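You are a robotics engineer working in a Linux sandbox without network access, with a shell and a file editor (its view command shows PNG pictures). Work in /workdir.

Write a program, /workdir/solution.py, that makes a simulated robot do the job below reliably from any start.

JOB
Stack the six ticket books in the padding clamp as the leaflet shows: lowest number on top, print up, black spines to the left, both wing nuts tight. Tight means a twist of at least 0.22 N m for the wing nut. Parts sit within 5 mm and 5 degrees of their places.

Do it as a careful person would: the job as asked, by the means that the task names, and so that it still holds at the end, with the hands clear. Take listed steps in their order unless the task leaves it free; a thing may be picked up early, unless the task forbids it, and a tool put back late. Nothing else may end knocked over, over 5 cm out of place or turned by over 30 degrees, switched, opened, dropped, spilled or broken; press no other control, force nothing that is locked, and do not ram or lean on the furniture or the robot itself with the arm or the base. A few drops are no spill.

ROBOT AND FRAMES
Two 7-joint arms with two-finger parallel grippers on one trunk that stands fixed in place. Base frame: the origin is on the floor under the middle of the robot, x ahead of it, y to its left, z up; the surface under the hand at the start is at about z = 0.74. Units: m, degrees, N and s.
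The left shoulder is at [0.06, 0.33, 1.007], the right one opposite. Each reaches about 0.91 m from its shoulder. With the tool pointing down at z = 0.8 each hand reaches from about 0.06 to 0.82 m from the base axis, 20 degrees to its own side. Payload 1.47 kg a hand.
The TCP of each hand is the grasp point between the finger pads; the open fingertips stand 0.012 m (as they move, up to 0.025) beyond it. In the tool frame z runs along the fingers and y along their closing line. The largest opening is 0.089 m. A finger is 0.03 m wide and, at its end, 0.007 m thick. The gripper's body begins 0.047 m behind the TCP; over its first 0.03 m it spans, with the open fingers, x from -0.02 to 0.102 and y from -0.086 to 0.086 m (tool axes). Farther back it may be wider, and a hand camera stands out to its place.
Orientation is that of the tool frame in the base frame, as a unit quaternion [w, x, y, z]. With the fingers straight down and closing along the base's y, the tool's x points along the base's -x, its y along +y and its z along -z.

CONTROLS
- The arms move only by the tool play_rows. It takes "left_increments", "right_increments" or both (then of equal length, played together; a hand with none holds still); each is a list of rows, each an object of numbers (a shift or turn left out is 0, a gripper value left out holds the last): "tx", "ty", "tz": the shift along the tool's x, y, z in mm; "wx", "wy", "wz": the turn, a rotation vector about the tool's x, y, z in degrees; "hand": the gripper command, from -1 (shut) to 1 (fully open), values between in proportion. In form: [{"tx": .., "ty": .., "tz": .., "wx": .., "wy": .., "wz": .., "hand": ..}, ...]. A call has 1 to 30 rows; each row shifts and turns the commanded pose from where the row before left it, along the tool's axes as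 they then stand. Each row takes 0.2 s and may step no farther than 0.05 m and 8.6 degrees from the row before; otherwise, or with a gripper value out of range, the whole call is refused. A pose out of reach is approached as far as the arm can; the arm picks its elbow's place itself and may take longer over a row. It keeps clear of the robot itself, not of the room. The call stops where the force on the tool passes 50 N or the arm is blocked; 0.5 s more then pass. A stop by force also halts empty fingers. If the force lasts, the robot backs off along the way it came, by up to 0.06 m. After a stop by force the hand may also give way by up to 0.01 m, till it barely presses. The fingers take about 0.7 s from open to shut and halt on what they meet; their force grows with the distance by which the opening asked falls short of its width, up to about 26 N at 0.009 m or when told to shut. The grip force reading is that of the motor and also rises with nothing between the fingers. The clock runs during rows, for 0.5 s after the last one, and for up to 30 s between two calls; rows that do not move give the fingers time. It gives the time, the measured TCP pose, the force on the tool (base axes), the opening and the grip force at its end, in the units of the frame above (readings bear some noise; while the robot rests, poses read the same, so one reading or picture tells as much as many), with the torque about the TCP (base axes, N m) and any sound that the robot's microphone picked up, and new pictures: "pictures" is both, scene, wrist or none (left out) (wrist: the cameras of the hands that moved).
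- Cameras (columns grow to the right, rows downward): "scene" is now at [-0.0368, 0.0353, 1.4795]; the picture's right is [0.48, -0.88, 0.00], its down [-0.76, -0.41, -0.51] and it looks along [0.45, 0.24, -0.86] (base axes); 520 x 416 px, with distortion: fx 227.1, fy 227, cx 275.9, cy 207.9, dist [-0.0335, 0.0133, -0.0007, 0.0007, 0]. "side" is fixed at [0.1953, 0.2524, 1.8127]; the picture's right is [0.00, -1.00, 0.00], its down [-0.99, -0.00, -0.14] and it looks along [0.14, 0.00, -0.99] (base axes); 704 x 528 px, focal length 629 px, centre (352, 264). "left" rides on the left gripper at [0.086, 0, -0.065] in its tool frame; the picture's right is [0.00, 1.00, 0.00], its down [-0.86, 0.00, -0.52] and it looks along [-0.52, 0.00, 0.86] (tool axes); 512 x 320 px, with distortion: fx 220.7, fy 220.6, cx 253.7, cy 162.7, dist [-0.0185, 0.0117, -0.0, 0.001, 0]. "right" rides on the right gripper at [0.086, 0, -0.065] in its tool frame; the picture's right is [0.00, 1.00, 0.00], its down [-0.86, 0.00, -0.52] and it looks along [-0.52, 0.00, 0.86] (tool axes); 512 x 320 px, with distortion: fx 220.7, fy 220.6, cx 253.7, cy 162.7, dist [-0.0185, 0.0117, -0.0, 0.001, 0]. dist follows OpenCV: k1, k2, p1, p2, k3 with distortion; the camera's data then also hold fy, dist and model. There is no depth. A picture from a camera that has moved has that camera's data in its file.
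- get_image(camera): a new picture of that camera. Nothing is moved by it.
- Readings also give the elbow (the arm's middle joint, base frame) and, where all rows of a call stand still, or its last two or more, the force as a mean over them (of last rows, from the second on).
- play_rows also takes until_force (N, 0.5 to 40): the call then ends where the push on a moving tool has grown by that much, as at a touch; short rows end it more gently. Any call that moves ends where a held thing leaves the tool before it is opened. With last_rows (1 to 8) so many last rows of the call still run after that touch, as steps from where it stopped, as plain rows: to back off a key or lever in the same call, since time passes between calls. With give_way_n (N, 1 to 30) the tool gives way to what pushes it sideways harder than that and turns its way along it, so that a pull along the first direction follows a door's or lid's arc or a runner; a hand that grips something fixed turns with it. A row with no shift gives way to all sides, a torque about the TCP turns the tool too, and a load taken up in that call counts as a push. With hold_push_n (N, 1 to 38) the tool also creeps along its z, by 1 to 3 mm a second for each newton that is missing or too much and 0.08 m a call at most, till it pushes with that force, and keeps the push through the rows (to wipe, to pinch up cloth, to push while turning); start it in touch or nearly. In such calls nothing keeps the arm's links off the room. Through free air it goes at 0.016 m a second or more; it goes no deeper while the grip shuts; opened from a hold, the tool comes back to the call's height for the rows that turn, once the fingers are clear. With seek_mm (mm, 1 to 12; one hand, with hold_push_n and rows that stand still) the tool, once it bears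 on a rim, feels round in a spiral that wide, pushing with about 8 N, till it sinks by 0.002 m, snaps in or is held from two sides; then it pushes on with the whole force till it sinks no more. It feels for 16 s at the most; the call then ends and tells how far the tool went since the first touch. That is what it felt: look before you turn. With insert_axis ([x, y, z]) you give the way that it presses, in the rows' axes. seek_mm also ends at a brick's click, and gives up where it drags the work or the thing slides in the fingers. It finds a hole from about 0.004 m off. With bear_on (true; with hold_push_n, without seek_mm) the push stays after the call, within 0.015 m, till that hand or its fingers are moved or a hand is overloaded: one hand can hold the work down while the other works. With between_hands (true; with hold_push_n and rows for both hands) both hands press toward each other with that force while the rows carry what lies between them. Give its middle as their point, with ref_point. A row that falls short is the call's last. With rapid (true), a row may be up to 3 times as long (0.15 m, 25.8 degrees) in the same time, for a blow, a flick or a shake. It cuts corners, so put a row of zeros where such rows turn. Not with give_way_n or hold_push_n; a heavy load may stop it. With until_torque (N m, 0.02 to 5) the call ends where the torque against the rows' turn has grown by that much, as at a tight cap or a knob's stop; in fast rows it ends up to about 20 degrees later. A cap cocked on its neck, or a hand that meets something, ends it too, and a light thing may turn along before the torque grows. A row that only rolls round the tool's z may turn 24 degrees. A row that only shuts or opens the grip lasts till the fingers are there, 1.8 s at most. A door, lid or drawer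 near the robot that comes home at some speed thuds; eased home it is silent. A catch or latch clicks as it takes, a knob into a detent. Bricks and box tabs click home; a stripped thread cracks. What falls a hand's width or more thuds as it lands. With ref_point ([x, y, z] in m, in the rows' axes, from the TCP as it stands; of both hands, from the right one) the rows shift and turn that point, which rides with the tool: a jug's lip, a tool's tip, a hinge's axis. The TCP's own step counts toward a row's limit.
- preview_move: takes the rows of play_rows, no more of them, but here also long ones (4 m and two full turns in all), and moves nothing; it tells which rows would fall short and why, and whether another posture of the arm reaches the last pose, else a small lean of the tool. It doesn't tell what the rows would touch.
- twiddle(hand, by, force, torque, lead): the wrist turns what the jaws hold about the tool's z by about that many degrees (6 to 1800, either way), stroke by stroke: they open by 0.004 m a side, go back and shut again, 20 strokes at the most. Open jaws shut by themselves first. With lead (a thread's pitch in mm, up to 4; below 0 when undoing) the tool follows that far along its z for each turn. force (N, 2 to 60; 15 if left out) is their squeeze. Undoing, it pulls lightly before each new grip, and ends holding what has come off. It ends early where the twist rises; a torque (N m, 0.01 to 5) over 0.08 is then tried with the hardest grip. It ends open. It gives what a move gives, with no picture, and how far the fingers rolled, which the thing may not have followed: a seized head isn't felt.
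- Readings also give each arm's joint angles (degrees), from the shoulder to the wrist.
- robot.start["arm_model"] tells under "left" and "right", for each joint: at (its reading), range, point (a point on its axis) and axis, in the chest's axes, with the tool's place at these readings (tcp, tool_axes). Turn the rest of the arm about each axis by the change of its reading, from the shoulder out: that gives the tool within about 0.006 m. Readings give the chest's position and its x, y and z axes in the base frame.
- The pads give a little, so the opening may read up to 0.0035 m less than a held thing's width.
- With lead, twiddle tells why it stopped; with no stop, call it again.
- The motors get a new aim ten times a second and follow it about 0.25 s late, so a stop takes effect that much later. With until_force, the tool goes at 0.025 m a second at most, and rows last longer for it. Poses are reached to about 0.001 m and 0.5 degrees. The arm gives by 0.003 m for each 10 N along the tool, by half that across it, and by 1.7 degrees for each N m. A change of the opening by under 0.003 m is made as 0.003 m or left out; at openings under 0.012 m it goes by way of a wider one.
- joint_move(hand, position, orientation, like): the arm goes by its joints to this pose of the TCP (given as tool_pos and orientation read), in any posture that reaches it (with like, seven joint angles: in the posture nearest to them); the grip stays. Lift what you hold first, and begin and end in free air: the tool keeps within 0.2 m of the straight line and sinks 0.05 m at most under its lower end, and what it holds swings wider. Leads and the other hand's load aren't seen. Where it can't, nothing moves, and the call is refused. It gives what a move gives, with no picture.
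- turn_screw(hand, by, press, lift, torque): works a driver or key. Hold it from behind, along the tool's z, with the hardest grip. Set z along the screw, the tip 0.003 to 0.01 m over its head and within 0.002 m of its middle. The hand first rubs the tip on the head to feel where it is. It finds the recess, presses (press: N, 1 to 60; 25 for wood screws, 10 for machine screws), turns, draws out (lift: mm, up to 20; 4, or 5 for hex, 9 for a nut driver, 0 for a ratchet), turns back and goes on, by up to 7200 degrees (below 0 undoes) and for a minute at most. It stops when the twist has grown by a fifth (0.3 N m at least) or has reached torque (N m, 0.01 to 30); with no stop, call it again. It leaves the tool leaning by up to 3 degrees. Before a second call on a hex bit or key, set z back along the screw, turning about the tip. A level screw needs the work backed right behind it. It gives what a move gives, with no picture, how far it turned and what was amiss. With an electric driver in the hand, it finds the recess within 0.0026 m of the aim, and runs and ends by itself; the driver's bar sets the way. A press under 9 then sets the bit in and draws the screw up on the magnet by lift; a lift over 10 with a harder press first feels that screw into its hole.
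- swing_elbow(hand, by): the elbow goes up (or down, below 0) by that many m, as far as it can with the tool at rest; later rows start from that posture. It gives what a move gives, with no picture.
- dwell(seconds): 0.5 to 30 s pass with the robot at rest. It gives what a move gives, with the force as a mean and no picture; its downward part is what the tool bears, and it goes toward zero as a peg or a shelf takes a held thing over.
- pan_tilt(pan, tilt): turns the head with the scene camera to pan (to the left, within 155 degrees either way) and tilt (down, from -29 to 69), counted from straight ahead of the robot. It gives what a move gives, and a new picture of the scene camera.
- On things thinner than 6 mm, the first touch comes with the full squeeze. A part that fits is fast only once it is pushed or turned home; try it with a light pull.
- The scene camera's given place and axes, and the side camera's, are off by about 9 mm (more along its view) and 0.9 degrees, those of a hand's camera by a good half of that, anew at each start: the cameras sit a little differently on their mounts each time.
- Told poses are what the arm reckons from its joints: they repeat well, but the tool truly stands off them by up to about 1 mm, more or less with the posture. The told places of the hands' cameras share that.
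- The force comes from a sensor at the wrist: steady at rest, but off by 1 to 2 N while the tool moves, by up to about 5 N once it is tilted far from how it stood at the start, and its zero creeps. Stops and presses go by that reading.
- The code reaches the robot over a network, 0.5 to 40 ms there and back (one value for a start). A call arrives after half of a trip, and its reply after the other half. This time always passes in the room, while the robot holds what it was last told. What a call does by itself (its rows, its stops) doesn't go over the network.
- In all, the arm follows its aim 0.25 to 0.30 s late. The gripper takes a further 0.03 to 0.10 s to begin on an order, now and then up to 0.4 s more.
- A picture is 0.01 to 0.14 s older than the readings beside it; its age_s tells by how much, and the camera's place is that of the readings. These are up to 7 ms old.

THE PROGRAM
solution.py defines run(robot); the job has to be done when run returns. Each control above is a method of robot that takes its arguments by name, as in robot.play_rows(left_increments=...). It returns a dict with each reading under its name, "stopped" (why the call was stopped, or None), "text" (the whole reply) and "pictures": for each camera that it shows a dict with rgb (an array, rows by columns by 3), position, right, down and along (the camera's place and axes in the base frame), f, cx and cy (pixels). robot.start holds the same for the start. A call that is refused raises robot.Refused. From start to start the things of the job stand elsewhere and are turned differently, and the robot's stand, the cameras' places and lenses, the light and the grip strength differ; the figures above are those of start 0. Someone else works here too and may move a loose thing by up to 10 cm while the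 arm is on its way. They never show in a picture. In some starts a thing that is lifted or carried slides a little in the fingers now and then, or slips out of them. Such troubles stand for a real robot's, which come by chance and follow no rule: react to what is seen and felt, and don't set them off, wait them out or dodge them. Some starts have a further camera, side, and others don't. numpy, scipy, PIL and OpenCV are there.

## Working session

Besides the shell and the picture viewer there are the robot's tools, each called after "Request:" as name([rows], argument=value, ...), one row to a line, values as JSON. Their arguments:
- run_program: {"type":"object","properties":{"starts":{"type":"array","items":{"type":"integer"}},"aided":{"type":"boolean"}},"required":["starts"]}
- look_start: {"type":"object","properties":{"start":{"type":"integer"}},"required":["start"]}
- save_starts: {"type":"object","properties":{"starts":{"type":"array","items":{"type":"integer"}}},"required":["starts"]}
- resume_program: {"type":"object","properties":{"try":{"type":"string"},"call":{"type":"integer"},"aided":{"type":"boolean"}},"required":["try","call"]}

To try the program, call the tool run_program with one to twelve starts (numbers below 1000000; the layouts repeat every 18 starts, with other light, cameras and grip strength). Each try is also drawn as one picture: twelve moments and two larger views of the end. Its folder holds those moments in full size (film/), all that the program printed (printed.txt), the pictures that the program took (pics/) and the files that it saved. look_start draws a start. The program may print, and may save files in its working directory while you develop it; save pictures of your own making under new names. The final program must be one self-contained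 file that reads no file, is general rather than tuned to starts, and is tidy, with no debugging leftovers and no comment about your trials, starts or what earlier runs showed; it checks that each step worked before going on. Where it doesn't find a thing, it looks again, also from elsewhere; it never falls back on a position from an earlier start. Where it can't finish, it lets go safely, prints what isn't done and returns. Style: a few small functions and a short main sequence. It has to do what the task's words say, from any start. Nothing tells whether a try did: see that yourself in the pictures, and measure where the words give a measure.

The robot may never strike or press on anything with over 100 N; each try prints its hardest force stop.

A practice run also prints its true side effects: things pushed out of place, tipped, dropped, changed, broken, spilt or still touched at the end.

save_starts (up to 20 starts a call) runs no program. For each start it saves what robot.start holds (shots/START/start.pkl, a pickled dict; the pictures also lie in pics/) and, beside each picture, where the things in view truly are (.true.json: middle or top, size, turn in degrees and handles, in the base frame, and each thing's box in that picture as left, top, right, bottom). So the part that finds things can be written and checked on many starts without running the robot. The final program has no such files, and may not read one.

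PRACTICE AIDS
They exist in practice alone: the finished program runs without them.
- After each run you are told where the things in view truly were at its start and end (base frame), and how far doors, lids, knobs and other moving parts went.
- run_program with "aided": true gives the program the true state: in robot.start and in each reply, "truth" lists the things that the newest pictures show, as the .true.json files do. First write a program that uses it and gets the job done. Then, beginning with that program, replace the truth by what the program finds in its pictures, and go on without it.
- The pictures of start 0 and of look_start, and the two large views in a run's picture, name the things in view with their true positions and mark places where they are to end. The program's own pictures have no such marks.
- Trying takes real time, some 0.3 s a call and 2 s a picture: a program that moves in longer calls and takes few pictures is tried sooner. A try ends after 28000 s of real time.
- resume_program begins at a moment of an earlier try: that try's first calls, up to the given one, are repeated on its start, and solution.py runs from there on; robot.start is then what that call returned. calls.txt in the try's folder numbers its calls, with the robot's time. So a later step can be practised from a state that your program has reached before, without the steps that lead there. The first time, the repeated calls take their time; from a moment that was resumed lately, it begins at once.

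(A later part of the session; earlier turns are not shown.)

Request:
resume_program(try="047_start115", call=511, aided=true)

```text
start 115: the program ran to its end; ended at 1023 s after 74 calls; force stops 0; side effects: none; picture: runs/054_start115/film.png
truly, at the start (base frame, m): corner guide middle [0.523, 0.047, 0.819], turned -90.0 degrees; corner guide middle [0.523, -0.023, 0.819], turned -90.0 degrees; orange ticket book middle [0.282, 0.541, 0.76], turned -83.0 degrees; blue ticket book middle [0.372, 0.0, 0.76], turned -90.0 degrees; green ticket book middle [0.451, 0.48, 0.76], turned -90.0 degrees; pink ticket book middle [0.372, 0.48, 0.76], turned -90.0 degrees; yellow ticket book middle [0.294, 0.0, 0.76], turned -90.0 degrees; white ticket book middle [0.53, 0.48, 0.76], turned -90.0 degrees; pressing board middle [0.451, 0.0, 0.758], turned -90.0 degrees; pressing board middle [0.47, 0.24, 0.758], turned -90.0 degrees; top bar middle [0.531, 0.24, 0.758], turned -90.0 degrees; steel collar middle [0.472, 0.617, 0.756], turned 22.0 degrees; steel collar middle [0.258, 0.114, 0.756], turned -13.0 degrees; wing nut middle [0.364, 0.64, 0.756], turned 116.0 degrees; wing nut middle [0.352, -0.118, 0.763], turned 0.0 degrees; padding clamp base middle [0.367, 0.24, 0.839], turned -90.0 degrees
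truly, at the end (base frame, m): corner guide middle [0.388, 0.175, 0.823], turned -90.0 degrees; corner guide middle [0.388, 0.305, 0.823], turned -2.0 degrees; orange ticket book middle [0.365, 0.241, 0.794], turned -89.0 degrees; blue ticket book middle [0.365, 0.24, 0.81], turned -91.0 degrees; green ticket book middle [0.367, 0.24, 0.826], turned -90.0 degrees; pink ticket book middle [0.366, 0.239, 0.842], turned -90.0 degrees; yellow ticket book middle [0.366, 0.24, 0.858], turned -90.0 degrees; white ticket book middle [0.366, 0.24, 0.874], turned -90.0 degrees; pressing board middle [0.365, 0.241, 0.78], turned 91.0 degrees; pressing board middle [0.367, 0.24, 0.888], turned -90.0 degrees; top bar middle [0.367, 0.239, 0.9], turned -90.0 degrees; steel collar middle [0.367, 0.347, 0.91], turned 46.0 degrees; steel collar middle [0.367, 0.131, 0.91], turned 85.0 degrees; wing nut middle [0.367, 0.348, 0.93], turned 0.0 degrees; wing nut middle [0.367, 0.132, 0.93], turned 60.0 degrees; padding clamp base middle [0.367, 0.24, 0.839], turned -90.0 degrees
    guide(387, 176, 823)-90/0 guide(387, 305, 823)-2/0 book(365, 240, 874)-90/0 board(365, 241, 780)91/0 board(365, 241, 888)-90/0 bar(367, 241, 900)-90/0 collar(366, 349, 910)65/0 collar(367, 133, 910)85/0 nut(367, 348, 930)0/0 nut(367, 132, 930)60/0 base(367, 240, 839)-90/0
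board [(3, 921.9), (15, 921.3), (30, 919.8), (3, 921.5)]
bar mid [(3, 929.4), (15, 928.9), (30, 928.2), (3, 929.5)]
bar +y [(3, 929.6), (15, 928.6), (30, 927.7), (3, 929.7)]
bar -y [(3, 929.4), (15, 928.0), (30, 927.3), (3, 929.2)]
  bar to (0, 0, 1) [-0.1  0.5  0.5] [-0.4  0.2 -0.4] 0.0279
  bar to (0, 0, 2.5) [ 0.1 -0.4  1.8] [-0.9  0.  -0.6] 0.0279
  bar to (0, 0, 0) [0. 0. 0.] [-0.3 -0.6 -0.1] 0.0279
    guide(388, 175, 823)-90/0 guide(388, 305, 823)-2/0 book(365, 240, 874)-90/0 board(365, 241, 780)91/0 board(366, 240, 888)-90/0 bar(366, 240, 900)-90/0 collar(367, 348, 910)43/0 collar(366, 132, 910)85/0 nut(367, 348, 930)0/0 nut(367, 132, 930)60/0 base(367, 240, 839)-90/0
bar mid [(3, 929.4), (15, 928.6), (30, 927.9), (3, 929.6)]
  bar to (0, 0, 2) [-0.3 -0.2  1.3] [ 0.   0.  -2.9] 0.0279
  bar to (0, -1.2, 2) [-0.3 -0.7  1.7] [ 0.9  3.1 -3.3] 0.0279
  bar to (0, -1.2, 0) [ 0.3 -0.7  0.7] [-1.2  3.3 -0.4] 0.0279
    guide(388, 175, 823)-90/0 guide(388, 305, 823)-2/0 book(366, 240, 874)-90/0 board(365, 241, 780)91/0 board(367, 240, 888)-90/0 bar(367, 239, 900)-90/0 collar(367, 347, 910)46/0 collar(367, 131, 910)85/0 nut(367, 348, 930)0/0 nut(367, 132, 930)60/0 base(367, 240, 839)-90/0
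bar mid [(3, 930.1), (15, 930.0), (30, 930.0), (3, 930.1)]
```

```bash
cd /workdir && wc -l src/*.py && cat src/f_bench.py
```

```text
  291 src/a_core.py
  205 src/b_vision.py
   66 src/c_parts.py
  191 src/d_find.py
   58 src/e_plan.py
  453 src/f_bench.py
   99 src/zz_hooks.py
 1363 total


# ---------------------------------------------------------------- the work

CORE = (0.062, 0.15, 0.134)  # the guides and the stack between them
RODS = (0.04, 0.256, ROD_TOP + 0.012)  # the rods and what sits on them
OVERVIEWS = ((-0.06, 0, 0, 28, 0.48), (-0.05, 0.22, 0, 28, 0.42), (-0.05, -0.22, 0, 28, 0.42),
             (0.06, 0, 90, 28, 0.42), (0.06, 0, -90, 28, 0.42), (-0.16, 0, 0, 20, 0.5))
TIGHT, EMPTY = 0.36, 0.001  # the twist to reach, in N m, and the opening of fingers shut on nothing


class Bench:
    """The two arms and what is known of the things before them."""

    def __init__(self, robot):
        self.robot, self.arms, self.active = robot, [Arm(robot, side) for side in ("left", "right")], None
        self.clamp, self.mat, self.holder, self.items = None, None, None, []
        self.barred = False  # whether the top bar is on the rods

    def use(self, arm):
        """Takes the other arm out of this one's way, unless it holds something out to it."""
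        if arm is not self.active and self.other(arm).held is None:
            self.other(arm).park()
        self.active = arm
        return arm

    def other(self, arm):
        return self.arms[arm is self.arms[0]]

    def look_from(self, arm, T):
        self.use(arm).travel(T, OPEN)
        return arm.look()

    def overviews(self, centre, first=0):
        """Views of the mat around centre, one after another."""
        for x, y, *how in np.roll(OVERVIEWS, -first, axis=0):
            target = apply(centre, [x, y, 0.012])
            yield self.look_from(self.arms[int(target[1] < 0)], vantage(target, *how))

    def obstacles(self, but=np.zeros(3)):
        """Boxes around the things on the mat, but for those around that point."""
        boxes = [(self.clamp, size) for size in (BASE.size, CORE, RODS)]
        boxes += [(self.holder, HOLDER.size)] if self.holder is not None else []
        boxes += [(item.T, item.kind.size) for item in self.items]
        return [box for box in boxes if outside(but, *box) > 0]

    def effort(self, arm, tool):
        """The arm's effort, and much more where its forearm comes near the rods."""
        return arm.effort(tool) + np.exp(min((0.07 - outside(arm.forearm(tool), self.clamp, RODS).min()) / 0.005, 12))

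    def hindrance(self, tool, opening, boxes):
        """The hand's crowding, and some more where it comes into the slope of the leaflet behind the mat."""
        slope = self.mat @ pose([0.175, 0, 0], turn(Y, 36)) @ pose(0.2 * X)
        return crowding(tool, opening, boxes) + min(0.8, crowding(tool, opening, [(slope, (0.4, 0.6, 0.4))]))

    def views_around(self, arms, target, aways, leans):
        """Views of target from these distances, from sides as different as there is room for."""
        def cost(arm, tool):
            alike = sum(np.exp(-norm(rotvec(view.tool[:3, :3].T @ tool[:3, :3])) / 60) for view in views)
            return self.effort(arm, tool) + self.hindrance(tool, OPEN, self.obstacles(target)) + 3 * alike + (arm is not self.active)

        views = []
        for away in aways:
            options = [(arm, vantage(target, yaw, lean, away)) for arm in arms for yaw in range(0, 360, 30) for lean in leans]
            views.append(self.look_from(*min(options, key=lambda option: cost(*option))))
        return views

    def measure_mount(self, arm):
        """Measures on the clamp how the arm's camera is mounted. False if the views don't agree."""
        views = self.views_around([arm], apply(self.clamp, 0.05 * UP), (0.3, 0.3, 0.42, 0.3), (0, 25, 50))
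        starts = [shifted(self.clamp, 0.008 * way) for way in AROUND]
        mount, clamp, score = max((calibrate(views, start) for start in starts), key=lambda found: found[2])
        if score > 0.5:
            arm.mount, self.clamp = mount, clamp
        return score > 0.5

    def survey(self):
        """Finds the clamp, beginning where the head looks, calibrates both hands' cameras on it, and finds the mat under it."""
        head = self.robot.start["pictures"]["scene"]
        gaze = np.add(head["position"], np.multiply(head["along"], (TABLE - head["position"][2]) / head["along"][2]))
        for view in self.overviews(pose(gaze + 0.05 * X)):
            self.clamp = self.mat = next(iter(find_slabs(view, BASE, MAT_TOP)), None)
            if self.clamp is not None and all(self.measure_mount(arm) for arm in self.arms):
                break
        else:
            raise Trouble("the clamp is not to be seen")
        shifts = box_points([-0.09, -0.12, 0], [0.09, 0.12, 0], 0.021)[::2] - MAT.size[2] * UP
        starts = [self.clamp @ pose(shift) for shift in shifts]
        self.mat = best_fit([next(self.overviews(self.clamp))], MAT.edges, starts, FLAT, (10, 6, 3, 2, 2))[0]

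    def sight_clamp(self, view):
        """Measures the clamp's pose anew."""
        clamp, score = find_clamp(view, [shifted(self.clamp, 0.003 * way) for way in AROUND], self.barred)
        if score < 0.5:
            starts = [shifted(T, 0.008 * way) for T in [clamp] + outlines(view, BASE, MAT_TOP) for way in AROUND]
            clamp, score = find_clamp(view, starts, self.barred)
        if score > 0.4:
            self.clamp = clamp
        return score > 0.4

    def near_mat(self, margin):
        """The region of the grid up to that far beyond the mat's edges."""
        return outside(GRID, *column(self.mat, MAT.size)) < margin

    def spot_guides(self, view):
        """The guides that stand in their holder, else one that has fallen."""
        holders = find_slabs(view, HOLDER, MAT_TOP, self.near_mat(-0.003), 0.1) + [self.holder] * (self.holder is not None)
        if not holders:
            return []
        views = self.views_around(self.arms, apply(holders[0], 0.07 * UP), (0.3, 0.28), (14, 28))
        holder, score = best_fit(views, HOLDER.edges, holders, FLAT)
        guides = [Item(GUIDE, T, views) for T, match in (find_standing(views, holder @ hole) for hole in HOLES) if match > 0.45]
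        if guides or score > 0.5:
            self.holder = holder
        return guides if guides or self.holder is None else self.spot_fallen(view.without([block(self.clamp, CORE)]))

    def spot_fallen(self, view):
        """The best match for a guide among the streaks of steel on the mat."""
        best, items = 0.5, []
        for rough in rectangles(view.at(view.steel(), GRID + 0.77 * UP) * self.near_mat(0.05), (0.021, 0.12), 3):
            views = self.views_around(self.arms, apply(rough, 0.77 * UP), (0.28, 0.24, 0.22), (0, 20))
            T, score = find_lying(views, shifted(rough, 0.77 * UP))
            if score > best and middle(GUIDE, T)[2] > MAT_TOP:
                best, items = score, [Item(GUIDE, T, views)]
            if best > 0.6:
                break
        return items

    def spot_slabs(self, view, kind, level, number):
        """The flat parts of a kind on the mat, else on the stack. Books are read from near, the likeliest by colour first."""
        on_stack = outside(GRID + (MAT_TOP + 0.05) * UP, self.clamp, np.add(CORE, 0.06)) < 0
        stacked = [Item(kind, T, [view]) for T in find_slabs(view, kind, level, on_stack)]
        items = [item for item in self.items if item.kind is kind]
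        if kind is not BOOK:
            return items or stacked
        for item in sorted(items + stacked, key=lambda item: -view.at(view.painted([NUMBERS[number]]), face(kind, item.T)).mean()):
            views = [view] + self.views_around(self.arms, apply(item.T, [0, 0.02, 0.016]), [0.2], [15])
            T = best_fit(views, kind.edges, propped(kind, item.T), LOOSE)[0]
            if read_number(views[1], T) == number:
                return [Item(kind, settled(T, kind), views)]
        return []

    def spot_small(self, view, kind):
        """The best match, seen from near, among what seem to be collars or nuts."""
        view = view.without(block(*box, 0.004) for box in self.obstacles())
        weight = 0.5 * self.near_mat(0.02) + 0.5 * self.near_mat(0.12)
        spots = {other.name: [GRID[cell] + MAT_TOP * UP for cell in peaks_of(signs(view, other) * weight, 0.12)]
                 for other in (COLLAR, NUT)}
        self.items += [Item(NUT, pose(spot), []) for spot in spots[NUT.name][:2]]
        best, items = 0.47, []
        for spot in spots[kind.name][:5]:
            views = self.views_around(self.arms, spot + 0.004 * UP, (0.26, 0.19, 0.16), [0])
            T, score = find_attitude(views, kind, spot + 0.002 * UP)
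            if score > best:
                best, items = score, [Item(kind, settled(T, kind), views)]
            if best > (0.62 if kind is COLLAR else 0.5):
                break
        return items

    def find(self, kind, level, number, first):
        """The loose parts of a kind, and the overview in which they showed."""
        for view in self.overviews(self.mat, first):
            self.sight_clamp(view)
            self.mat = fit([view], MAT.edges, self.mat, FLAT)[0]
            around = view.without([block(self.clamp, CORE)])
            self.items = [Item(other, T, [view]) for other in (BOARD, BOOK, BAR) if kind not in (COLLAR, NUT)
                          for T in find_slabs(around, other, MAT_TOP, self.near_mat(0.15))]
            items = (self.spot_guides(view) if kind is GUIDE else self.spot_small(view, kind) if kind in (COLLAR, NUT)
                     else self.spot_slabs(view, kind, level, number))
            if items:
                return items, view
        raise Trouble("it is not to be seen")

    def options(self, item, places):
        """Every plan for bringing the item to one of the places."""
        kind, boxes = item.kind, self.obstacles(middle(item.kind, item.T))
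        for pinch, tool, hold in grasps(kind, item.T, self.mat):
            held = inv(tool) @ item.T
            cost = self.hindrance(tool, pinch.opening, boxes) + 10 * np.exp(min(-hold / 0.0007, 12))
            cost += 2 * abs(tool[2, 1]) * lies(item)
            for arm in (arm for arm in self.arms if arm.held is None):
                taking = cost + self.effort(arm, tool) + 0.05 * (arm is not self.active)
                if kind is not GUIDE or lies(item):
                    yield Plan(taking + 1.3 + landing(kind, pinch, held)[0], arm, item, pinch, held, None)
                for goal in (place @ pose(R=turn(UP, yaw)) for place in places for yaw in kind.turns if pinch.final):
                    yield Plan(taking + self.effort(arm, self.clamp @ goal @ inv(held)), arm, item, pinch, held, goal)

    def choose(self, items, places, whim):
        """The best plan that the arm can follow; whim lets chance have a say."""
        plans = [plan for item in items for plan in self.options(item, places) if plan.cost < 300]
        for plan in sorted(plans, key=lambda plan: plan.cost + whim * RANDOM.random())[:40]:
            ends = [plan.item.T] + ([] if plan.goal is None else [self.clamp @ plan.goal])
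            if all(self.use(plan.arm).can_reach(T @ inv(plan.held)) for T in ends):
                return plan
        raise Trouble("the hand can't get at it")

    def take(self, plan):
        """Looks once more from just above, and takes the part."""
        arm, (kind, T, views), pinch = plan.arm, plan.item, plan.pinch
        self.use(arm).travel(T @ inv(plan.held) @ pose(-0.06 * UP), pinch.opening)
        view = arm.look()
        seen, score = fit_level(view, kind, settled(fit([*views, view], kind.edges, T, LOOSE)[0], kind))
        if score < 0.4 or norm(middle(kind, seen) - middle(kind, T)) > 0.012:
            raise Trouble("it is not where it was")
        tool = clear_of_mat(seen @ inv(plan.held), pinch, self.mat)
        arm.move(tool @ pose(-0.03 * UP))
        if arm.feel(tool, 4) > 0.005:
            raise Trouble("something is in the fingers' way")
        held = inv(arm.pose) @ seen
        arm.grip(0)
        if arm.opening < EMPTY or abs(arm.opening + 0.0015 - pinch.width) > 0.004:
            raise Trouble("the fingers missed it")
        arm.held, arm.source = held, seen

    def let_go(self):
        """Puts back what a hand still holds, opens it and raises it."""
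        arm = self.active
        if arm.held is not None:
            arm.grip(0)
        if arm.held is not None and arm.opening > EMPTY:
            tool = arm.source @ inv(arm.held)
            arm.move(arm.aloft(arm.aim), arm.aloft(tool), shifted(tool, 0.03 * UP))
            if arm.feel(tool) > 0.008:
                arm.seek(4)
        arm.release(min(max(arm.opening + 0.01, 0.04), OPEN))
        arm.move(arm.aloft(shifted(arm.aim, 0.05 * UP)))
        if self.other(arm).held is not None:
            self.use(self.other(arm))
            self.let_go()

    def set_aside(self, plan, view):
        """Sets the held part down, as level as can be, on a bare spot of the mat with room for the fingers."""
        def covered(points):
            return 1 - np.maximum(view.at(mat, points[None]), outside(points, old, kind.size) < 0.004).mean()

        def cost(T):
            tool, ground = T @ inv(held), pose([*T[:2, 3], MAT_TOP], turn(UP, heading(T[:3, 0])))
            room, under = apply(ground, patch), apply(ground, footprint)
            return (self.effort(arm, tool) + self.hindrance(tool, pinch.opening, boxes) + 5 * abs(distance(T, self.clamp) - 0.2)
                    + 20 * covered(room) + 200 * covered(under) + np.exp(-clearance(room, columns) / 0.005))

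        arm, (kind, old, _), pinch, held = plan.arm, plan.item, plan.pinch, plan.arm.held
        boxes, lean = self.obstacles(middle(kind, old)), landing(kind, pinch, held)[1]
        mat, columns = view.painted(["mat"]), [column(*box) for box in boxes]
        patch = block(pose(), [*np.maximum(np.add(kind.size[:2], [0.05, 0.02]), 0.09), 0], gap=0.012)[::2]
        footprint = block(pose(0.01 * UP), [*np.add(kind.size[:2], 0.02), 0], gap=0.006)[::2]
        turned = [pose(R=down(yaw, lean) @ held[:3, :3]) for yaw in (90, -90, 0)]
        spots = apply(self.mat, box_points([-0.12, -0.35, MAT.size[2]], [0.12, 0.35, MAT.size[2]], 0.025)[::2])
        lowest = (np.r_[apply(held, kind.edges[:, 0]), finger(pinch.width)] - held[:3, 3]) @ down(0, lean)[2]
        tool = min((shifted(T, spot - lowest.min() * UP) for T in turned for spot in spots), key=cost) @ inv(held)
        arm.travel(shifted(tool, 0.03 * UP))
        if arm.feel(shifted(tool, -0.001 * UP), 2.5) > 0.012:
            raise Trouble("something is in the way on the mat")
        arm.release(pinch.opening)
        arm.move(arm.aim @ pose(-0.04 * UP))

    def stand_up(self, giver):
        """Holds a fallen guide upright for the other hand, which takes it by its top and puts it back in the holder."""
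        stands = [pose([0.45, -0.05 * giver.outward, 1.01], down(-giver.outward * yaw, 90) @ turn(UP, 180 * (giver.held[0, 2] < 0)))
                  for yaw in range(15, 106, 15)]
        giver.travel(min(stands, key=giver.effort))
        views, expected = [giver.look()], giver.pose @ giver.held
        views += self.views_around([self.other(giver)], middle(GUIDE, expected), [0.3], (14, 28))
        T, _ = find_standing(views, [expected @ pose(R=turn(UP, roll)) for roll in range(-45, 46, 15)])
        plan = self.choose([Item(GUIDE, T, views)], inv(self.clamp) @ self.holder @ np.concatenate(HOLES), 0)
        self.take(plan)
        plan.arm.source = self.clamp @ plan.goal
        giver.release(giver.opening + 0.012)
        giver.move(giver.aim @ pose(-0.08 * UP))
        giver.park()
        self.put(plan)

    def insert(self, plan, goal):
        """Looks how the part sits in the hand and lowers it to goal; where it catches at the top, feels round."""
        arm, kind = plan.arm, plan.item.kind
        depth = PEG if kind is GUIDE else MAT_TOP + (CORE[2] if kind in (BOARD, BOOK) else ROD_TOP) - goal[2, 3]
        for _ in range(6):
            arm.travel(arm.aloft(goal @ inv(arm.held)))
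            held, score = find_in_hand(arm.look(), kind, arm.held)
            arm.held = held if score > 0.3 else arm.held
            slid = depth > 0.04 and norm((arm.held - plan.held)[:2, 3]) > 0.0025
            if slid or arm.opening < plan.pinch.width / 2 or angle(arm.held[:3, 2], plan.held[:3, 2]) > (25 if kind is GUIDE else 8):
                raise Trouble("it has slid in the fingers")
            tool = shifted(goal, -0.002 * UP) @ inv(arm.held)
            arm.move(shifted(tool, (depth + 0.008) * UP))
            if arm.feel(tool, 2, 0.001) > (0.005 if kind is GUIDE else max(0.005, depth - 0.002)):
                arm.seek(4)
            left = arm.pose[2, 3] - tool[2, 3]
            if left < (0.009 if depth > 0.018 else 0.005):
                if kind is GUIDE:
                    arm.move(shifted(tool, left * UP))
                return
        raise Trouble("it doesn't go in")

    def push_home(self, arm, level):
        """Pushes the top layer back against the guides with the outside of a finger."""
        x = apply(inv(self.clamp), arm.aim[:3, 3])[0]
        height = level + 0.003 + fingertip(0.06)
        before, behind = (shifted(arm.aim, self.clamp[:3, :3] @ [end - x, 0, height - arm.aim[2, 3]]) for end in (-0.085, -0.072))
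        arm.move(shifted(arm.aim, 0.025 * UP), shifted(before, 0.022 * UP), before, step=0.02)
        arm.feel(behind, 6)
        arm.move(before)

    def put(self, plan):
        """Puts the held part in its place. Low in the clamp, the camera only clears the guides with a layer set forward."""
        arm, goal, layer = plan.arm, self.clamp @ plan.goal, plan.item.kind in (BOARD, BOOK)
        low = layer and goal[2, 3] < 0.81
        try:
            self.insert(plan, shifted(goal, -(0.01 if low else 0.001 * layer) * self.clamp[:3, 0]))
        except Trouble:
            if layer or arm.opening > EMPTY:  # a part that has left the fingers may yet be in its place
                raise
        arm.release(plan.pinch.opening)
        if low:
            self.push_home(arm, goal[2, 3])

    def straighten(self, plan):
        """Looks at a guide in its socket; if it leans or stands high, takes it again and seats it."""
        arm, goal = plan.arm, self.clamp @ plan.goal
        for _ in range(3):
            views = [self.look_from(arm, arm.aloft(vantage(middle(GUIDE, goal), yaw_and_lean(arm.aim)[0], 0, 0.2)))]
            T, score = find_standing(views, [goal, shifted(goal, 0.006 * UP)])
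            if score < 0.5 or (angle(T[:3, 2], UP) < 2 and distance(T, goal) < 0.003):
                return
            self.take(plan._replace(item=Item(GUIDE, T, views)))
            arm.feel(goal @ inv(arm.held), 10)
            arm.release(plan.pinch.opening)

    def check(self, plan):
        """Looks whether the part sits in its place. On its rod, a collar or a nut may be turned any way."""
        arm, kind, goal = plan.arm, plan.item.kind, self.clamp @ plan.goal
        for side in (yaw_and_lean(arm.aim)[0], 0):
            view = self.look_from(arm, arm.aloft(vantage(middle(kind, goal), side, 0, 0.2)))
            T, score = fit([view], kind.edges, goal, FLAT)
            sits = score > 0.45 and distance(T, goal) < 0.004 and angle(T[:3, 0], goal[:3, 0]) < 4
            if kind in (COLLAR, NUT):
                starts = [goal @ pose(0.003 * way, turn(UP, yaw)) for way in AROUND for yaw in range(0, 180, 20)]
                sits = best_fit([view], kind.edges, starts, FLAT, (5, 3, 2, 2))[1] > 0.55
            if sits:
                return
        raise Trouble("it doesn't sit in its place")

    def bring(self, kind, places, number, failures):
        """Brings a part to one of the places and gives that place, or None if it only laid it out for a better grip."""
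        items, view = self.find(kind, MAT_TOP + places[0][2, 3], number, failures // 2)
        plan = self.choose(items, places, 0.3 * failures)
        if plan.goal is None:
            self.take(plan)
            if kind is GUIDE:
                self.stand_up(plan.arm)
            else:
                self.set_aside(plan, view)
            return None
        yaw = yaw_and_lean(self.clamp @ plan.goal @ inv(plan.held))[0]
        if not self.sight_clamp(self.look_from(plan.arm, vantage(apply(self.clamp, 0.07 * UP), yaw, 0, 0.29))):
            raise Trouble("the clamp is not where it was")
        self.take(plan)
        self.put(plan)
        if kind is GUIDE:
            self.straighten(plan)
        self.check(plan)
        return plan.goal

    def install(self, kind, places, number=None):
        """Fills each of the places, given in the clamp's frame, with a part of this kind; after trouble it starts afresh."""
        failures = 0
        for _ in range(16 * len(places)):
            try:
                filled = self.bring(kind, places, number, failures)
                if filled is not None:
                    places, failures = [place for place in places if distance(place, filled) > 0.01], 0
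            except (Trouble, self.robot.Refused) as trouble:
                print(f"Trouble with the {kind.name}: {trouble}.")
                failures += 1
                self.let_go()
            if not places or failures > 7:
                break
        if places:
            raise Trouble(f"the {kind.name} could not be put in its place")
        self.barred |= kind is BAR

    def sight_nut(self, arm, seat):
        """The pose of the nut on the rod above this seat, seen from two sides. The clamp may have shifted."""
        for side in (-20, 0, 20):
            self.sight_clamp(self.look_from(arm, vantage(apply(self.clamp, 0.07 * UP), side - 40, 0, 0.29)))
            views = [self.look_from(arm, vantage(apply(self.clamp @ seat, 0.01 * UP), side + yaw, 0, 0.18)) for yaw in (-40, 60)]
            shifts = box_points([-0.005, -0.005, 0], [0.005, 0.005, 0.005], 0.003)
            starts = [self.clamp @ seat @ pose(shift, turn(UP, yaw)) for shift in shifts for yaw in range(0, 180, 20)]
            nut, score = best_fit(views, NUT.edges, starts, (0.002, 0.002, 0.003, 0.01, 0.01, 0.2), (5, 3, 2, 2))
            if score > 0.5:
                return nut
        raise Trouble("a wing nut is not on its rod")

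    def wind(self, arm, nut, strokes):
        """Turns a nut down by that many half turns at most, with the fingers astride its wings. True once it is tight."""
        centre = nut[:3, 3] + (0.0135 + fingertip(0.012)) * UP
        end = arm.bearing(pose(centre, down(0))) - 100
        start = end + 170 + wrap(heading(nut[:3, 0]) - end - 170, 180)
        arm.travel(pose(centre + 0.015 * UP, down(start)), 0.05)
        for stroke in range(strokes):
            if stroke:
                start = end + 180
                arm.roll(arm.yaw - start)
            arm.move(pose(centre - stroke * PITCH / 2 * UP, down(start)))
            zero = arm.get("torque")[2]
            arm.grip(0.012)
            stopped = not arm.roll(start - end + 16, 7, until_torque=0.12)
            for _ in range(30 * stopped):
                if arm.get("torque")[2] - zero < TIGHT:
                    arm.roll(1)
            twist = arm.get("torque")[2] - zero
            arm.grip(0.05)
            if stopped:
                break
        return twist >= TIGHT

    def tighten(self, seats):
        """Runs the nuts down by turns, to keep the bar level, till the one, the other and the one again hold the twist."""
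        arm = min(self.arms, key=lambda arm: max(arm.effort(self.clamp @ seat @ pose(R=down(0))) for seat in seats))
        tight = []
        for seat in seats * 16:
            nut = self.sight_nut(arm, seat)
            rise = nut[2, 3] - (self.clamp @ seat)[2, 3]
            tight.append(self.wind(arm, nut, int(np.clip(rise / (PITCH / 2), 1, 6))) and rise < 0.004)
            if tight[-3:] == [True] * 3:
                return
        raise Trouble("the wing nuts don't get tight")


def steps():
    """The leaflet's steps: each kind of part with its places in the clamp's frame."""
    yield GUIDE, [pose([*SOCKET * [1, side], PLATE - PEG], turn(UP, yaw)) for side, yaw in ((1, 0), (-1, -90))]
    level = PLATE
    for kind, number in [(BOARD, None), *((BOOK, number) for number in sorted(NUMBERS, reverse=True)), (BOARD, None), (BAR, None)]:
        yield kind, [pose(level * UP)], number
        level += kind.size[2]
    yield COLLAR, [pose([0, y, level]) for y in (ROD_Y, -ROD_Y)]
    yield NUT, [pose([0, y, ROD_TOP - 0.005]) for y in (ROD_Y, -ROD_Y)]


def run(robot):
    bench, left = Bench(robot), list(steps())
    try:
        bench.survey()
        while left:
            bench.install(*left[0])
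            left.pop(0)
        bench.tighten([pose([0, y, SEAT]) for y in (ROD_Y, -ROD_Y)])
        print("The books are stacked in the clamp and both wing nuts are tight.")
    except Exception as trouble:
        print(f"Stopped: {trouble}. Not done: {', '.join([step[0].name for step in left] + ['tightening the nuts'])}.")
        bench.let_go()
    bench.active.park()
```

```bash
cd /workdir && cat src/a_core.py && cat tmp/bpress3.py && cat tmp/mkres.py
```

```text
"""Stacks six ticket books in the padding clamp and tightens its wing nuts.

Poses are 4 x 4 matrices in the robot's base frame, in m. A part's own frame has its origin in the middle
of its underside, x across it and y along it (a book's spine is at +y).
"""
import copy
from collections import namedtuple
from contextlib import suppress

import cv2
import numpy as np
from numpy.linalg import inv, norm
from PIL import Image, ImageDraw, ImageFont
from scipy.spatial.transform import Rotation


class Trouble(Exception):
    """A step didn't work."""


# ---------------------------------------------------------------- geometry

X, Y, UP = np.eye(3)


def turn(axis, degrees):
    return Rotation.from_rotvec(np.multiply(axis, degrees), degrees=True).as_matrix()


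def rotvec(R):
    return Rotation.from_matrix(R).as_rotvec(degrees=True)


def wrap(degrees, period=360):
    return (degrees + period / 2) % period - period / 2


def heading(v):
    return np.degrees(np.arctan2(v[1], v[0]))


def unit(v):
    return v / (norm(v, axis=-1, keepdims=True) + 1e-12)


def angle(a, b):
    return np.degrees(np.arccos(np.clip(a @ b, -1, 1)))


def swing(a, b, share=1.0):
    """That share of the shortest rotation that takes the unit vector a to b."""
    return turn(unit(np.cross(a, b)), share * angle(a, b))


def pose(p=(0, 0, 0), R=np.eye(3)):
    T = np.eye(4)
    T[:3, :3], T[:3, 3] = R, p
    return T


def shifted(T, v):
    return pose(T[:3, 3] + v, T[:3, :3])


def nudged(T, change):
    """T after a shift and a turn (in radians) along its own axes."""
    return T @ pose(change[:3], cv2.Rodrigues(change[3:])[0])


def apply(T, points):
    return np.asarray(points) @ T[:3, :3].T + T[:3, 3]


def distance(A, B):
    return norm(A[:3, 3] - B[:3, 3])


def down(yaw, lean=0):
    """Tool axes: fingers down, the camera's side towards yaw, the fingers leaning that way by lean."""
    return turn(UP, yaw) @ np.diag([1.0, -1.0, -1.0]) @ turn(Y, lean)


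def yaw_and_lean(T):
    lean = swing(-UP, T[:3, 2])
    return heading(lean.T @ T[:3, 0]), rotvec(lean)


def box_points(low, high, gap):
    axes = [np.linspace(a, b, int((b - a) / gap) + 2) for a, b in zip(low, high)]
    return np.stack(np.meshgrid(*axes), -1).reshape(-1, 3)


def block(T, size, margin=0.0, gap=1.0):
    """Points that fill a box standing on T."""
    return apply(T, box_points(np.multiply(size, [-0.5, -0.5, 0]) - margin, np.multiply(size, [0.5, 0.5, 1]) + margin, gap))


def outside(points, T, size):
    """How far each point is from a box standing on T; below zero inside it."""
    return (np.abs(apply(inv(T), points) - size[2] / 2 * UP) - np.divide(size, 2)).max(-1)


def column(T, size):
    """The box made endless up and down."""
    return T @ pose(-UP), np.add(size, 2 * UP)


def clearance(points, boxes):
    return min(outside(points, T, size).min() for T, size in boxes)


# ---------------------------------------------------------------- the arms

OPEN, REACH, WRIST, TRAVEL_HEIGHT, ELBOW_HEIGHT = 0.089, 0.7, 160, 0.985, 1.16
CAMERA = pose([0.086, 0, -0.065], turn(UP, 90) @ turn(X, -31.15))


def fingertip(opening):
    """How far the fingertips stand beyond the TCP; the fingers swing on links."""
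    return np.sqrt(0.055 ** 2 - (opening / 2 - 0.009) ** 2) - 0.0308


def finger(opening):
    """Points that fill the finger on the tool's +y side."""
    tip, face = fingertip(opening), opening / 2
    return np.r_[box_points([-0.015, face, tip - 0.006], [0.015, face + 0.008, tip], 0.008),
                 box_points([-0.015, face, tip - 0.04], [0.015, face + 0.015, tip - 0.007], 0.012)]


def hand(opening):
    """Points that fill the fingers, their links, the gripper's body, the camera and the wrist."""
    side = np.r_[finger(opening), box_points([-0.015, 0, -0.09], [0.015, opening / 2 + 0.04, -0.035], 0.02)]
    return np.r_[side, side * [1, -1, 1], box_points([0.075, -0.013, -0.095], [0.11, 0.013, -0.058], 0.015),
                 box_points([-0.058, -0.045, -0.3], [0.045, 0.045, -0.078], 0.035)]


def vantage(target, yaw, lean, away):
    """The tool pose from which the camera sees target a little above the picture's middle."""
    camera = pose(R=down(yaw, lean)) @ CAMERA
    return pose(target - apply(camera, [0, -0.1 * away, away]), down(yaw, lean))


class Arm:
    """One arm. It keeps track of the commanded pose, since rows count from there."""

    def __init__(self, robot, side):
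        self.robot, self.side, self.reading = robot, side, robot.start
        self.shoulder = np.add(robot.start["chest position"], robot.start["arm_model"][side]["point"][0])
        self.outward = np.sign(self.shoulder[1])
        self.mount, self.rest = CAMERA, pose(self.shoulder + [0.22, 0.19 * self.outward, 0.04], down(0))
        self.held, self.source = None, None  # a held part's pose in the tool's frame, and where it was taken from
        self.reset_aim()

    def reset_aim(self):
        """Aims at the measured pose; the last joint tells on which full turn the tool's yaw is."""
        self.aim = self.pose
        about = self.bearing(self.aim) + self.outward * self.get("joint angles")[6]
        self.yaw = about + wrap(yaw_and_lean(self.aim)[0] - about)

    def get(self, name):
        return self.reading[f"{self.side}_{name}"]

    @property
    def pose(self):
        return pose(self.get("tool_pos"), Rotation.from_quat(self.get("orientation"), scalar_first=True).as_matrix())

    @property
    def opening(self):
        return self.get("width")

    def stretch(self, T):
        """The way from the shoulder to the wrist, with the tool at T."""
        return apply(T, -0.25 * UP) - self.shoulder

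    def forearm(self, T):
        """Points along the middle of the forearm, with the tool at T and the elbow rather low."""
        way = self.stretch(T)
        return self.shoulder + np.linspace(way, way * [0.4, 0.4, 0] + 0.1 * UP, 8)

    def bearing(self, T):
        return heading(self.stretch(T))

    def twist(self, T):
        return wrap(yaw_and_lean(T)[0] - self.bearing(T))

    def effort(self, T):
        """Near zero for an easy pose; it grows steeply towards the limits of the reach and of the wrist."""
        way = self.stretch(T)
        far, near, twist = norm(way) / REACH, 0.18 / norm(way[:2]), self.twist(T) / WRIST
        return (far ** 16 + far ** 80) / 2 + near ** 6 + twist ** 16

    def aloft(self, T):
        """T raised till the hand and its load clear everything, and drawn in to where the arm reaches."""
        hang = 0 if self.held is None else max(0, norm(self.held[:3, 3]) - 0.045)
        T = shifted(T, max(0, TRAVEL_HEIGHT + hang - T[2, 3]) * UP)
        way = self.stretch(T)
        excess = max(0, norm(way[:2]) - np.sqrt(max(REACH ** 2 - way[2] ** 2, 0.1)))
        return shifted(T, -excess * unit(way * [1, 1, 0]))

    def rows_to(self, T, step, pace=8.4):
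        start, yaw0, lean0 = self.aim[:3, 3], self.yaw, yaw_and_lean(self.aim)[1]
        yaw, lean = self.bearing(T) + self.twist(T), yaw_and_lean(T)[1]
        count = int(max(distance(T, self.aim) / step, (abs(yaw - yaw0) + norm(lean - lean0)) / pace)) + 1
        rows = []
        for s in np.arange(1, count + 1) / count:
            self.yaw = yaw0 + s * (yaw - yaw0)
            after = pose(start + s * (T[:3, 3] - start), turn(lean0 + s * (lean - lean0), 1) @ down(self.yaw))
            change = inv(self.aim) @ after
            values = np.r_[change[:3, 3] * 1000, rotvec(change[:3, :3])]
            rows.append(dict(zip(("tx", "ty", "tz", "wx", "wy", "wz"), values.tolist())))
            self.aim = after
        return rows

    def can_reach(self, T):
        twin = copy.copy(self)
        rows = [row for via in (self.aloft(self.aim), self.aloft(T), T) for row in twin.rows_to(via, 0.2, 30)]
        return not any("fall short" in key for key in self.robot.preview_move(**{f"{self.side}_increments": rows}))

    def play(self, rows, batch=30, **options):
        """Plays the rows; False if they were stopped or the hand didn't get there. Aloft, it keeps the elbow up."""
        for first in range(0, len(rows), batch):
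            self.reading = self.robot.play_rows(**{f"{self.side}_increments": rows[first:first + batch]}, **options)
            if self.reading["stopped"]:
                break
            if self.get("elbow")[2] < ELBOW_HEIGHT and self.pose[2, 3] > TRAVEL_HEIGHT - 0.01:
                self.reading = self.robot.swing_elbow(hand=self.side, by=0.2)
        error = inv(self.aim) @ self.pose
        shift, twist = error[:3, 3], np.radians(rotvec(error[:3, :3]))
        arrived = not self.reading["stopped"] and norm(shift) < 0.004 and norm(twist) < 0.05
        self.aim = nudged(self.aim, 0.5 * np.r_[shift, twist]) if arrived else self.pose
        self.yaw += wrap(yaw_and_lean(self.aim)[0] - self.yaw)
        return arrived

    def move(self, *poses, step=0.045, opening=None, **options):
        """Goes through the poses; False if it didn't get to the last."""
        rows = [row for T in poses for row in self.rows_to(T, step)]
        if opening is not None:
            rows[0]["hand"] = 2 * opening / OPEN - 1
        return self.play(rows + [{}], **options)

    def feel(self, T, force=3, step=0.002):
        """Goes slowly to T or till the hand meets something. Gives the way that is left."""
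        way = unit(T[:3, 3] - self.aim[:3, 3])
        self.move(T, step=max(step, distance(T, self.aim) / 28), until_force=force)
        return (T[:3, 3] - self.pose[:3, 3]) @ way

    def seek(self, reach):
        """Presses the held part down lightly and feels round till it sinks in."""
        self.play([{}] * 3, hold_push_n=4, seek_mm=reach, insert_axis=(-self.aim[2, :3]).tolist())

    def unwind(self):
        """Goes by its joints to a plain posture, high over its resting place."""
        self.move(shifted(self.aloft(self.aim), 0.07 * UP))
        with suppress(self.robot.Refused):
            self.reading = self.robot.joint_move(hand=self.side, position=(self.rest[:3, 3] + 0.05 * UP).tolist(),
                                                 orientation=[0, 1, 0, 0], like=[0, -45, 0, 140, 0, 80, 0])
            self.reset_aim()

    def cross(self, T, opening=None):
        """Goes up, across and down to T. An empty arm that has run a joint to its end unwinds and tries again."""
        for _ in range(2):
            arrived = self.move(self.aloft(self.aim), self.aloft(T), T, opening=opening, batch=10)
            if arrived or self.reading["stopped"] or self.held is not None or np.abs(self.get("joint angles")[::2]).max() < 170:
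                return
            self.unwind()

    def travel(self, T, opening=None):
        self.cross(T, opening)
        if self.reading["stopped"]:
            raise Trouble(f"the {self.side} arm was stopped: {self.reading['stopped']}")

    def park(self):
        self.cross(self.rest)

    def roll(self, degrees, pace=23, **options):
        """Turns the tool clockwise about its own axis; False if that was stopped."""
        count, halfway = int(abs(degrees) / pace) + 1, self.yaw - degrees / 2
        self.aim = self.aim @ pose(R=turn(UP, degrees))
        done = self.play([{"wz": degrees / count}] * count + [{}], **options)
        self.yaw = halfway + wrap(self.yaw - halfway)
        return done

    def grip(self, opening):
        self.play([{"hand": 2 * opening / OPEN - 1}])

    def release(self, opening):
        self.grip(opening)
        self.held = None

    def look(self):
        return View(self.robot.get_image(camera=self.side)["pictures"][self.side], self)
def truth(robot, arm, keys=("nut", "collar", "top bar", "white", "pressing", "guide", "clamp")):
    r = robot.get_image(camera=arm.side)
    print("   ", " ".join(f"{t['name'].split()[-1]}{tuple(round(c * 1000) for c in t['centre'])}{t['yaw']:.0f}/{t['tilt']}" for t in r.get("truth", []) if any(k in t["name"] for k in keys)))


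def press(bench, arm, name, x, y, z, yaw):
    tool = pose(apply(bench.clamp, [x, y, z]) + fingertip(0) * UP, down(yaw))
    arm.travel(shifted(tool, 0.03 * UP), 0.0)
    arm.move(shifted(tool, 0.015 * UP))
    arm.feel(shifted(tool, -0.005 * UP), 2)
    out = []
    for n in (3, 15, 30, 3):
        arm.play([{}] * 12, hold_push_n=n, bear_on=True)
        out.append((n, round(arm.get("tool_pos")[2] * 1000, 1)))
    print(name, out)
    arm.reset_aim()
    arm.move(shifted(tool, 0.03 * UP))


def shift_bar(bench, arm, v):
    tool = pose(apply(bench.clamp, [0, 0, STACK_TOP + 0.003]) + fingertip(0.028) * UP, down(90))
    arm.travel(shifted(tool, 0.02 * UP), 0.044)
    arm.move(tool)
    arm.grip(0)
    f0 = np.array(arm.get("wrist_force"))
    for w in v:
        arm.move(shifted(tool, np.divide(w, 1000)), step=0.001)
        print("  bar to", w, ((arm.pose - tool)[:3, 3] * 1000).round(1), (arm.get("wrist_force") - f0).round(1), arm.opening)
    arm.grip(0.044)
    arm.move(shifted(tool, 0.1 * UP))
    truth(bench.robot, arm)


def run(robot):
    bench = resumed(robot)
    bench.barred = True
    arm = bench.use(bench.arms[0])
    bench.sight_clamp(bench.look_from(arm, vantage(apply(bench.clamp, 0.07 * UP), 0, 0, 0.29)))
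    truth(robot, arm)
    press(bench, arm, "board", -0.024, 0, STACK_TOP, 90)
    press(bench, arm, "bar mid", 0, 0, STACK_TOP + 0.012, 90)
    press(bench, arm, "bar +y", 0, 0.06, STACK_TOP + 0.012, 90)
    press(bench, arm, "bar -y", 0, -0.06, STACK_TOP + 0.012, 90)
    shift_bar(bench, arm, [(0, 0, 1), (0, 0, 2.5), (0, 0, 0)])
    press(bench, arm, "bar mid", 0, 0, STACK_TOP + 0.012, 90)
    shift_bar(bench, arm, [(0, 0, 2), (0, -1.2, 2), (0, -1.2, 0)])
    press(bench, arm, "bar mid", 0, 0, STACK_TOP + 0.012, 90)
    bench.active.park()
"""python tmp/mkres.py RUN BODYFILE: final build + a run() that starts from a Bench calibrated from RUN's pictures"""
from fin import *
from dev import _p
import sys,subprocess
F=Fin(sys.argv[1]).calib()
shifts = box_points([-0.09, -0.12, 0], [0.09, 0.12, 0], 0.021)[::2] - MAT.size[2] * UP
mat = best_fit([F[9]], MAT.edges, [F.clamp @ pose(s) for s in shifts], FLAT, (10, 6, 3, 2, 2))
print(_p(mat[0]),mat[1])
subprocess.run(['python','/workdir/build.py','final'])
open('/workdir/solution.py','a').write(f'''

def resumed(robot):
    r = robot.dwell(seconds=0.5)
    robot.start = dict(r, arm_model={{"left": {{"point": [[0.06, 0.33, 0]]}}, "right": {{"point": [[0.06, -0.33, 0]]}}}})
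    bench = Bench(robot)
    bench.clamp, bench.mat = np.array({F.clamp.tolist()}), np.array({mat[0].tolist()})
    bench.arms[0].mount, bench.arms[1].mount = np.array({F.mount['left'].tolist()}), np.array({F.mount['right'].tolist()})
    return bench


_choose = Bench.choose
def choose(self, items, places, whim):
    plan = _choose(self, items, places, whim)
    print("plan", plan.item.kind.name, round(plan.cost, 2), plan.arm.side, plan.pinch.centre, plan.pinch.play, plan.goal is not None, plan.item.T[:3, 3].round(3))
    return plan
Bench.choose = choose

'''+open(sys.argv[2]).read())
```

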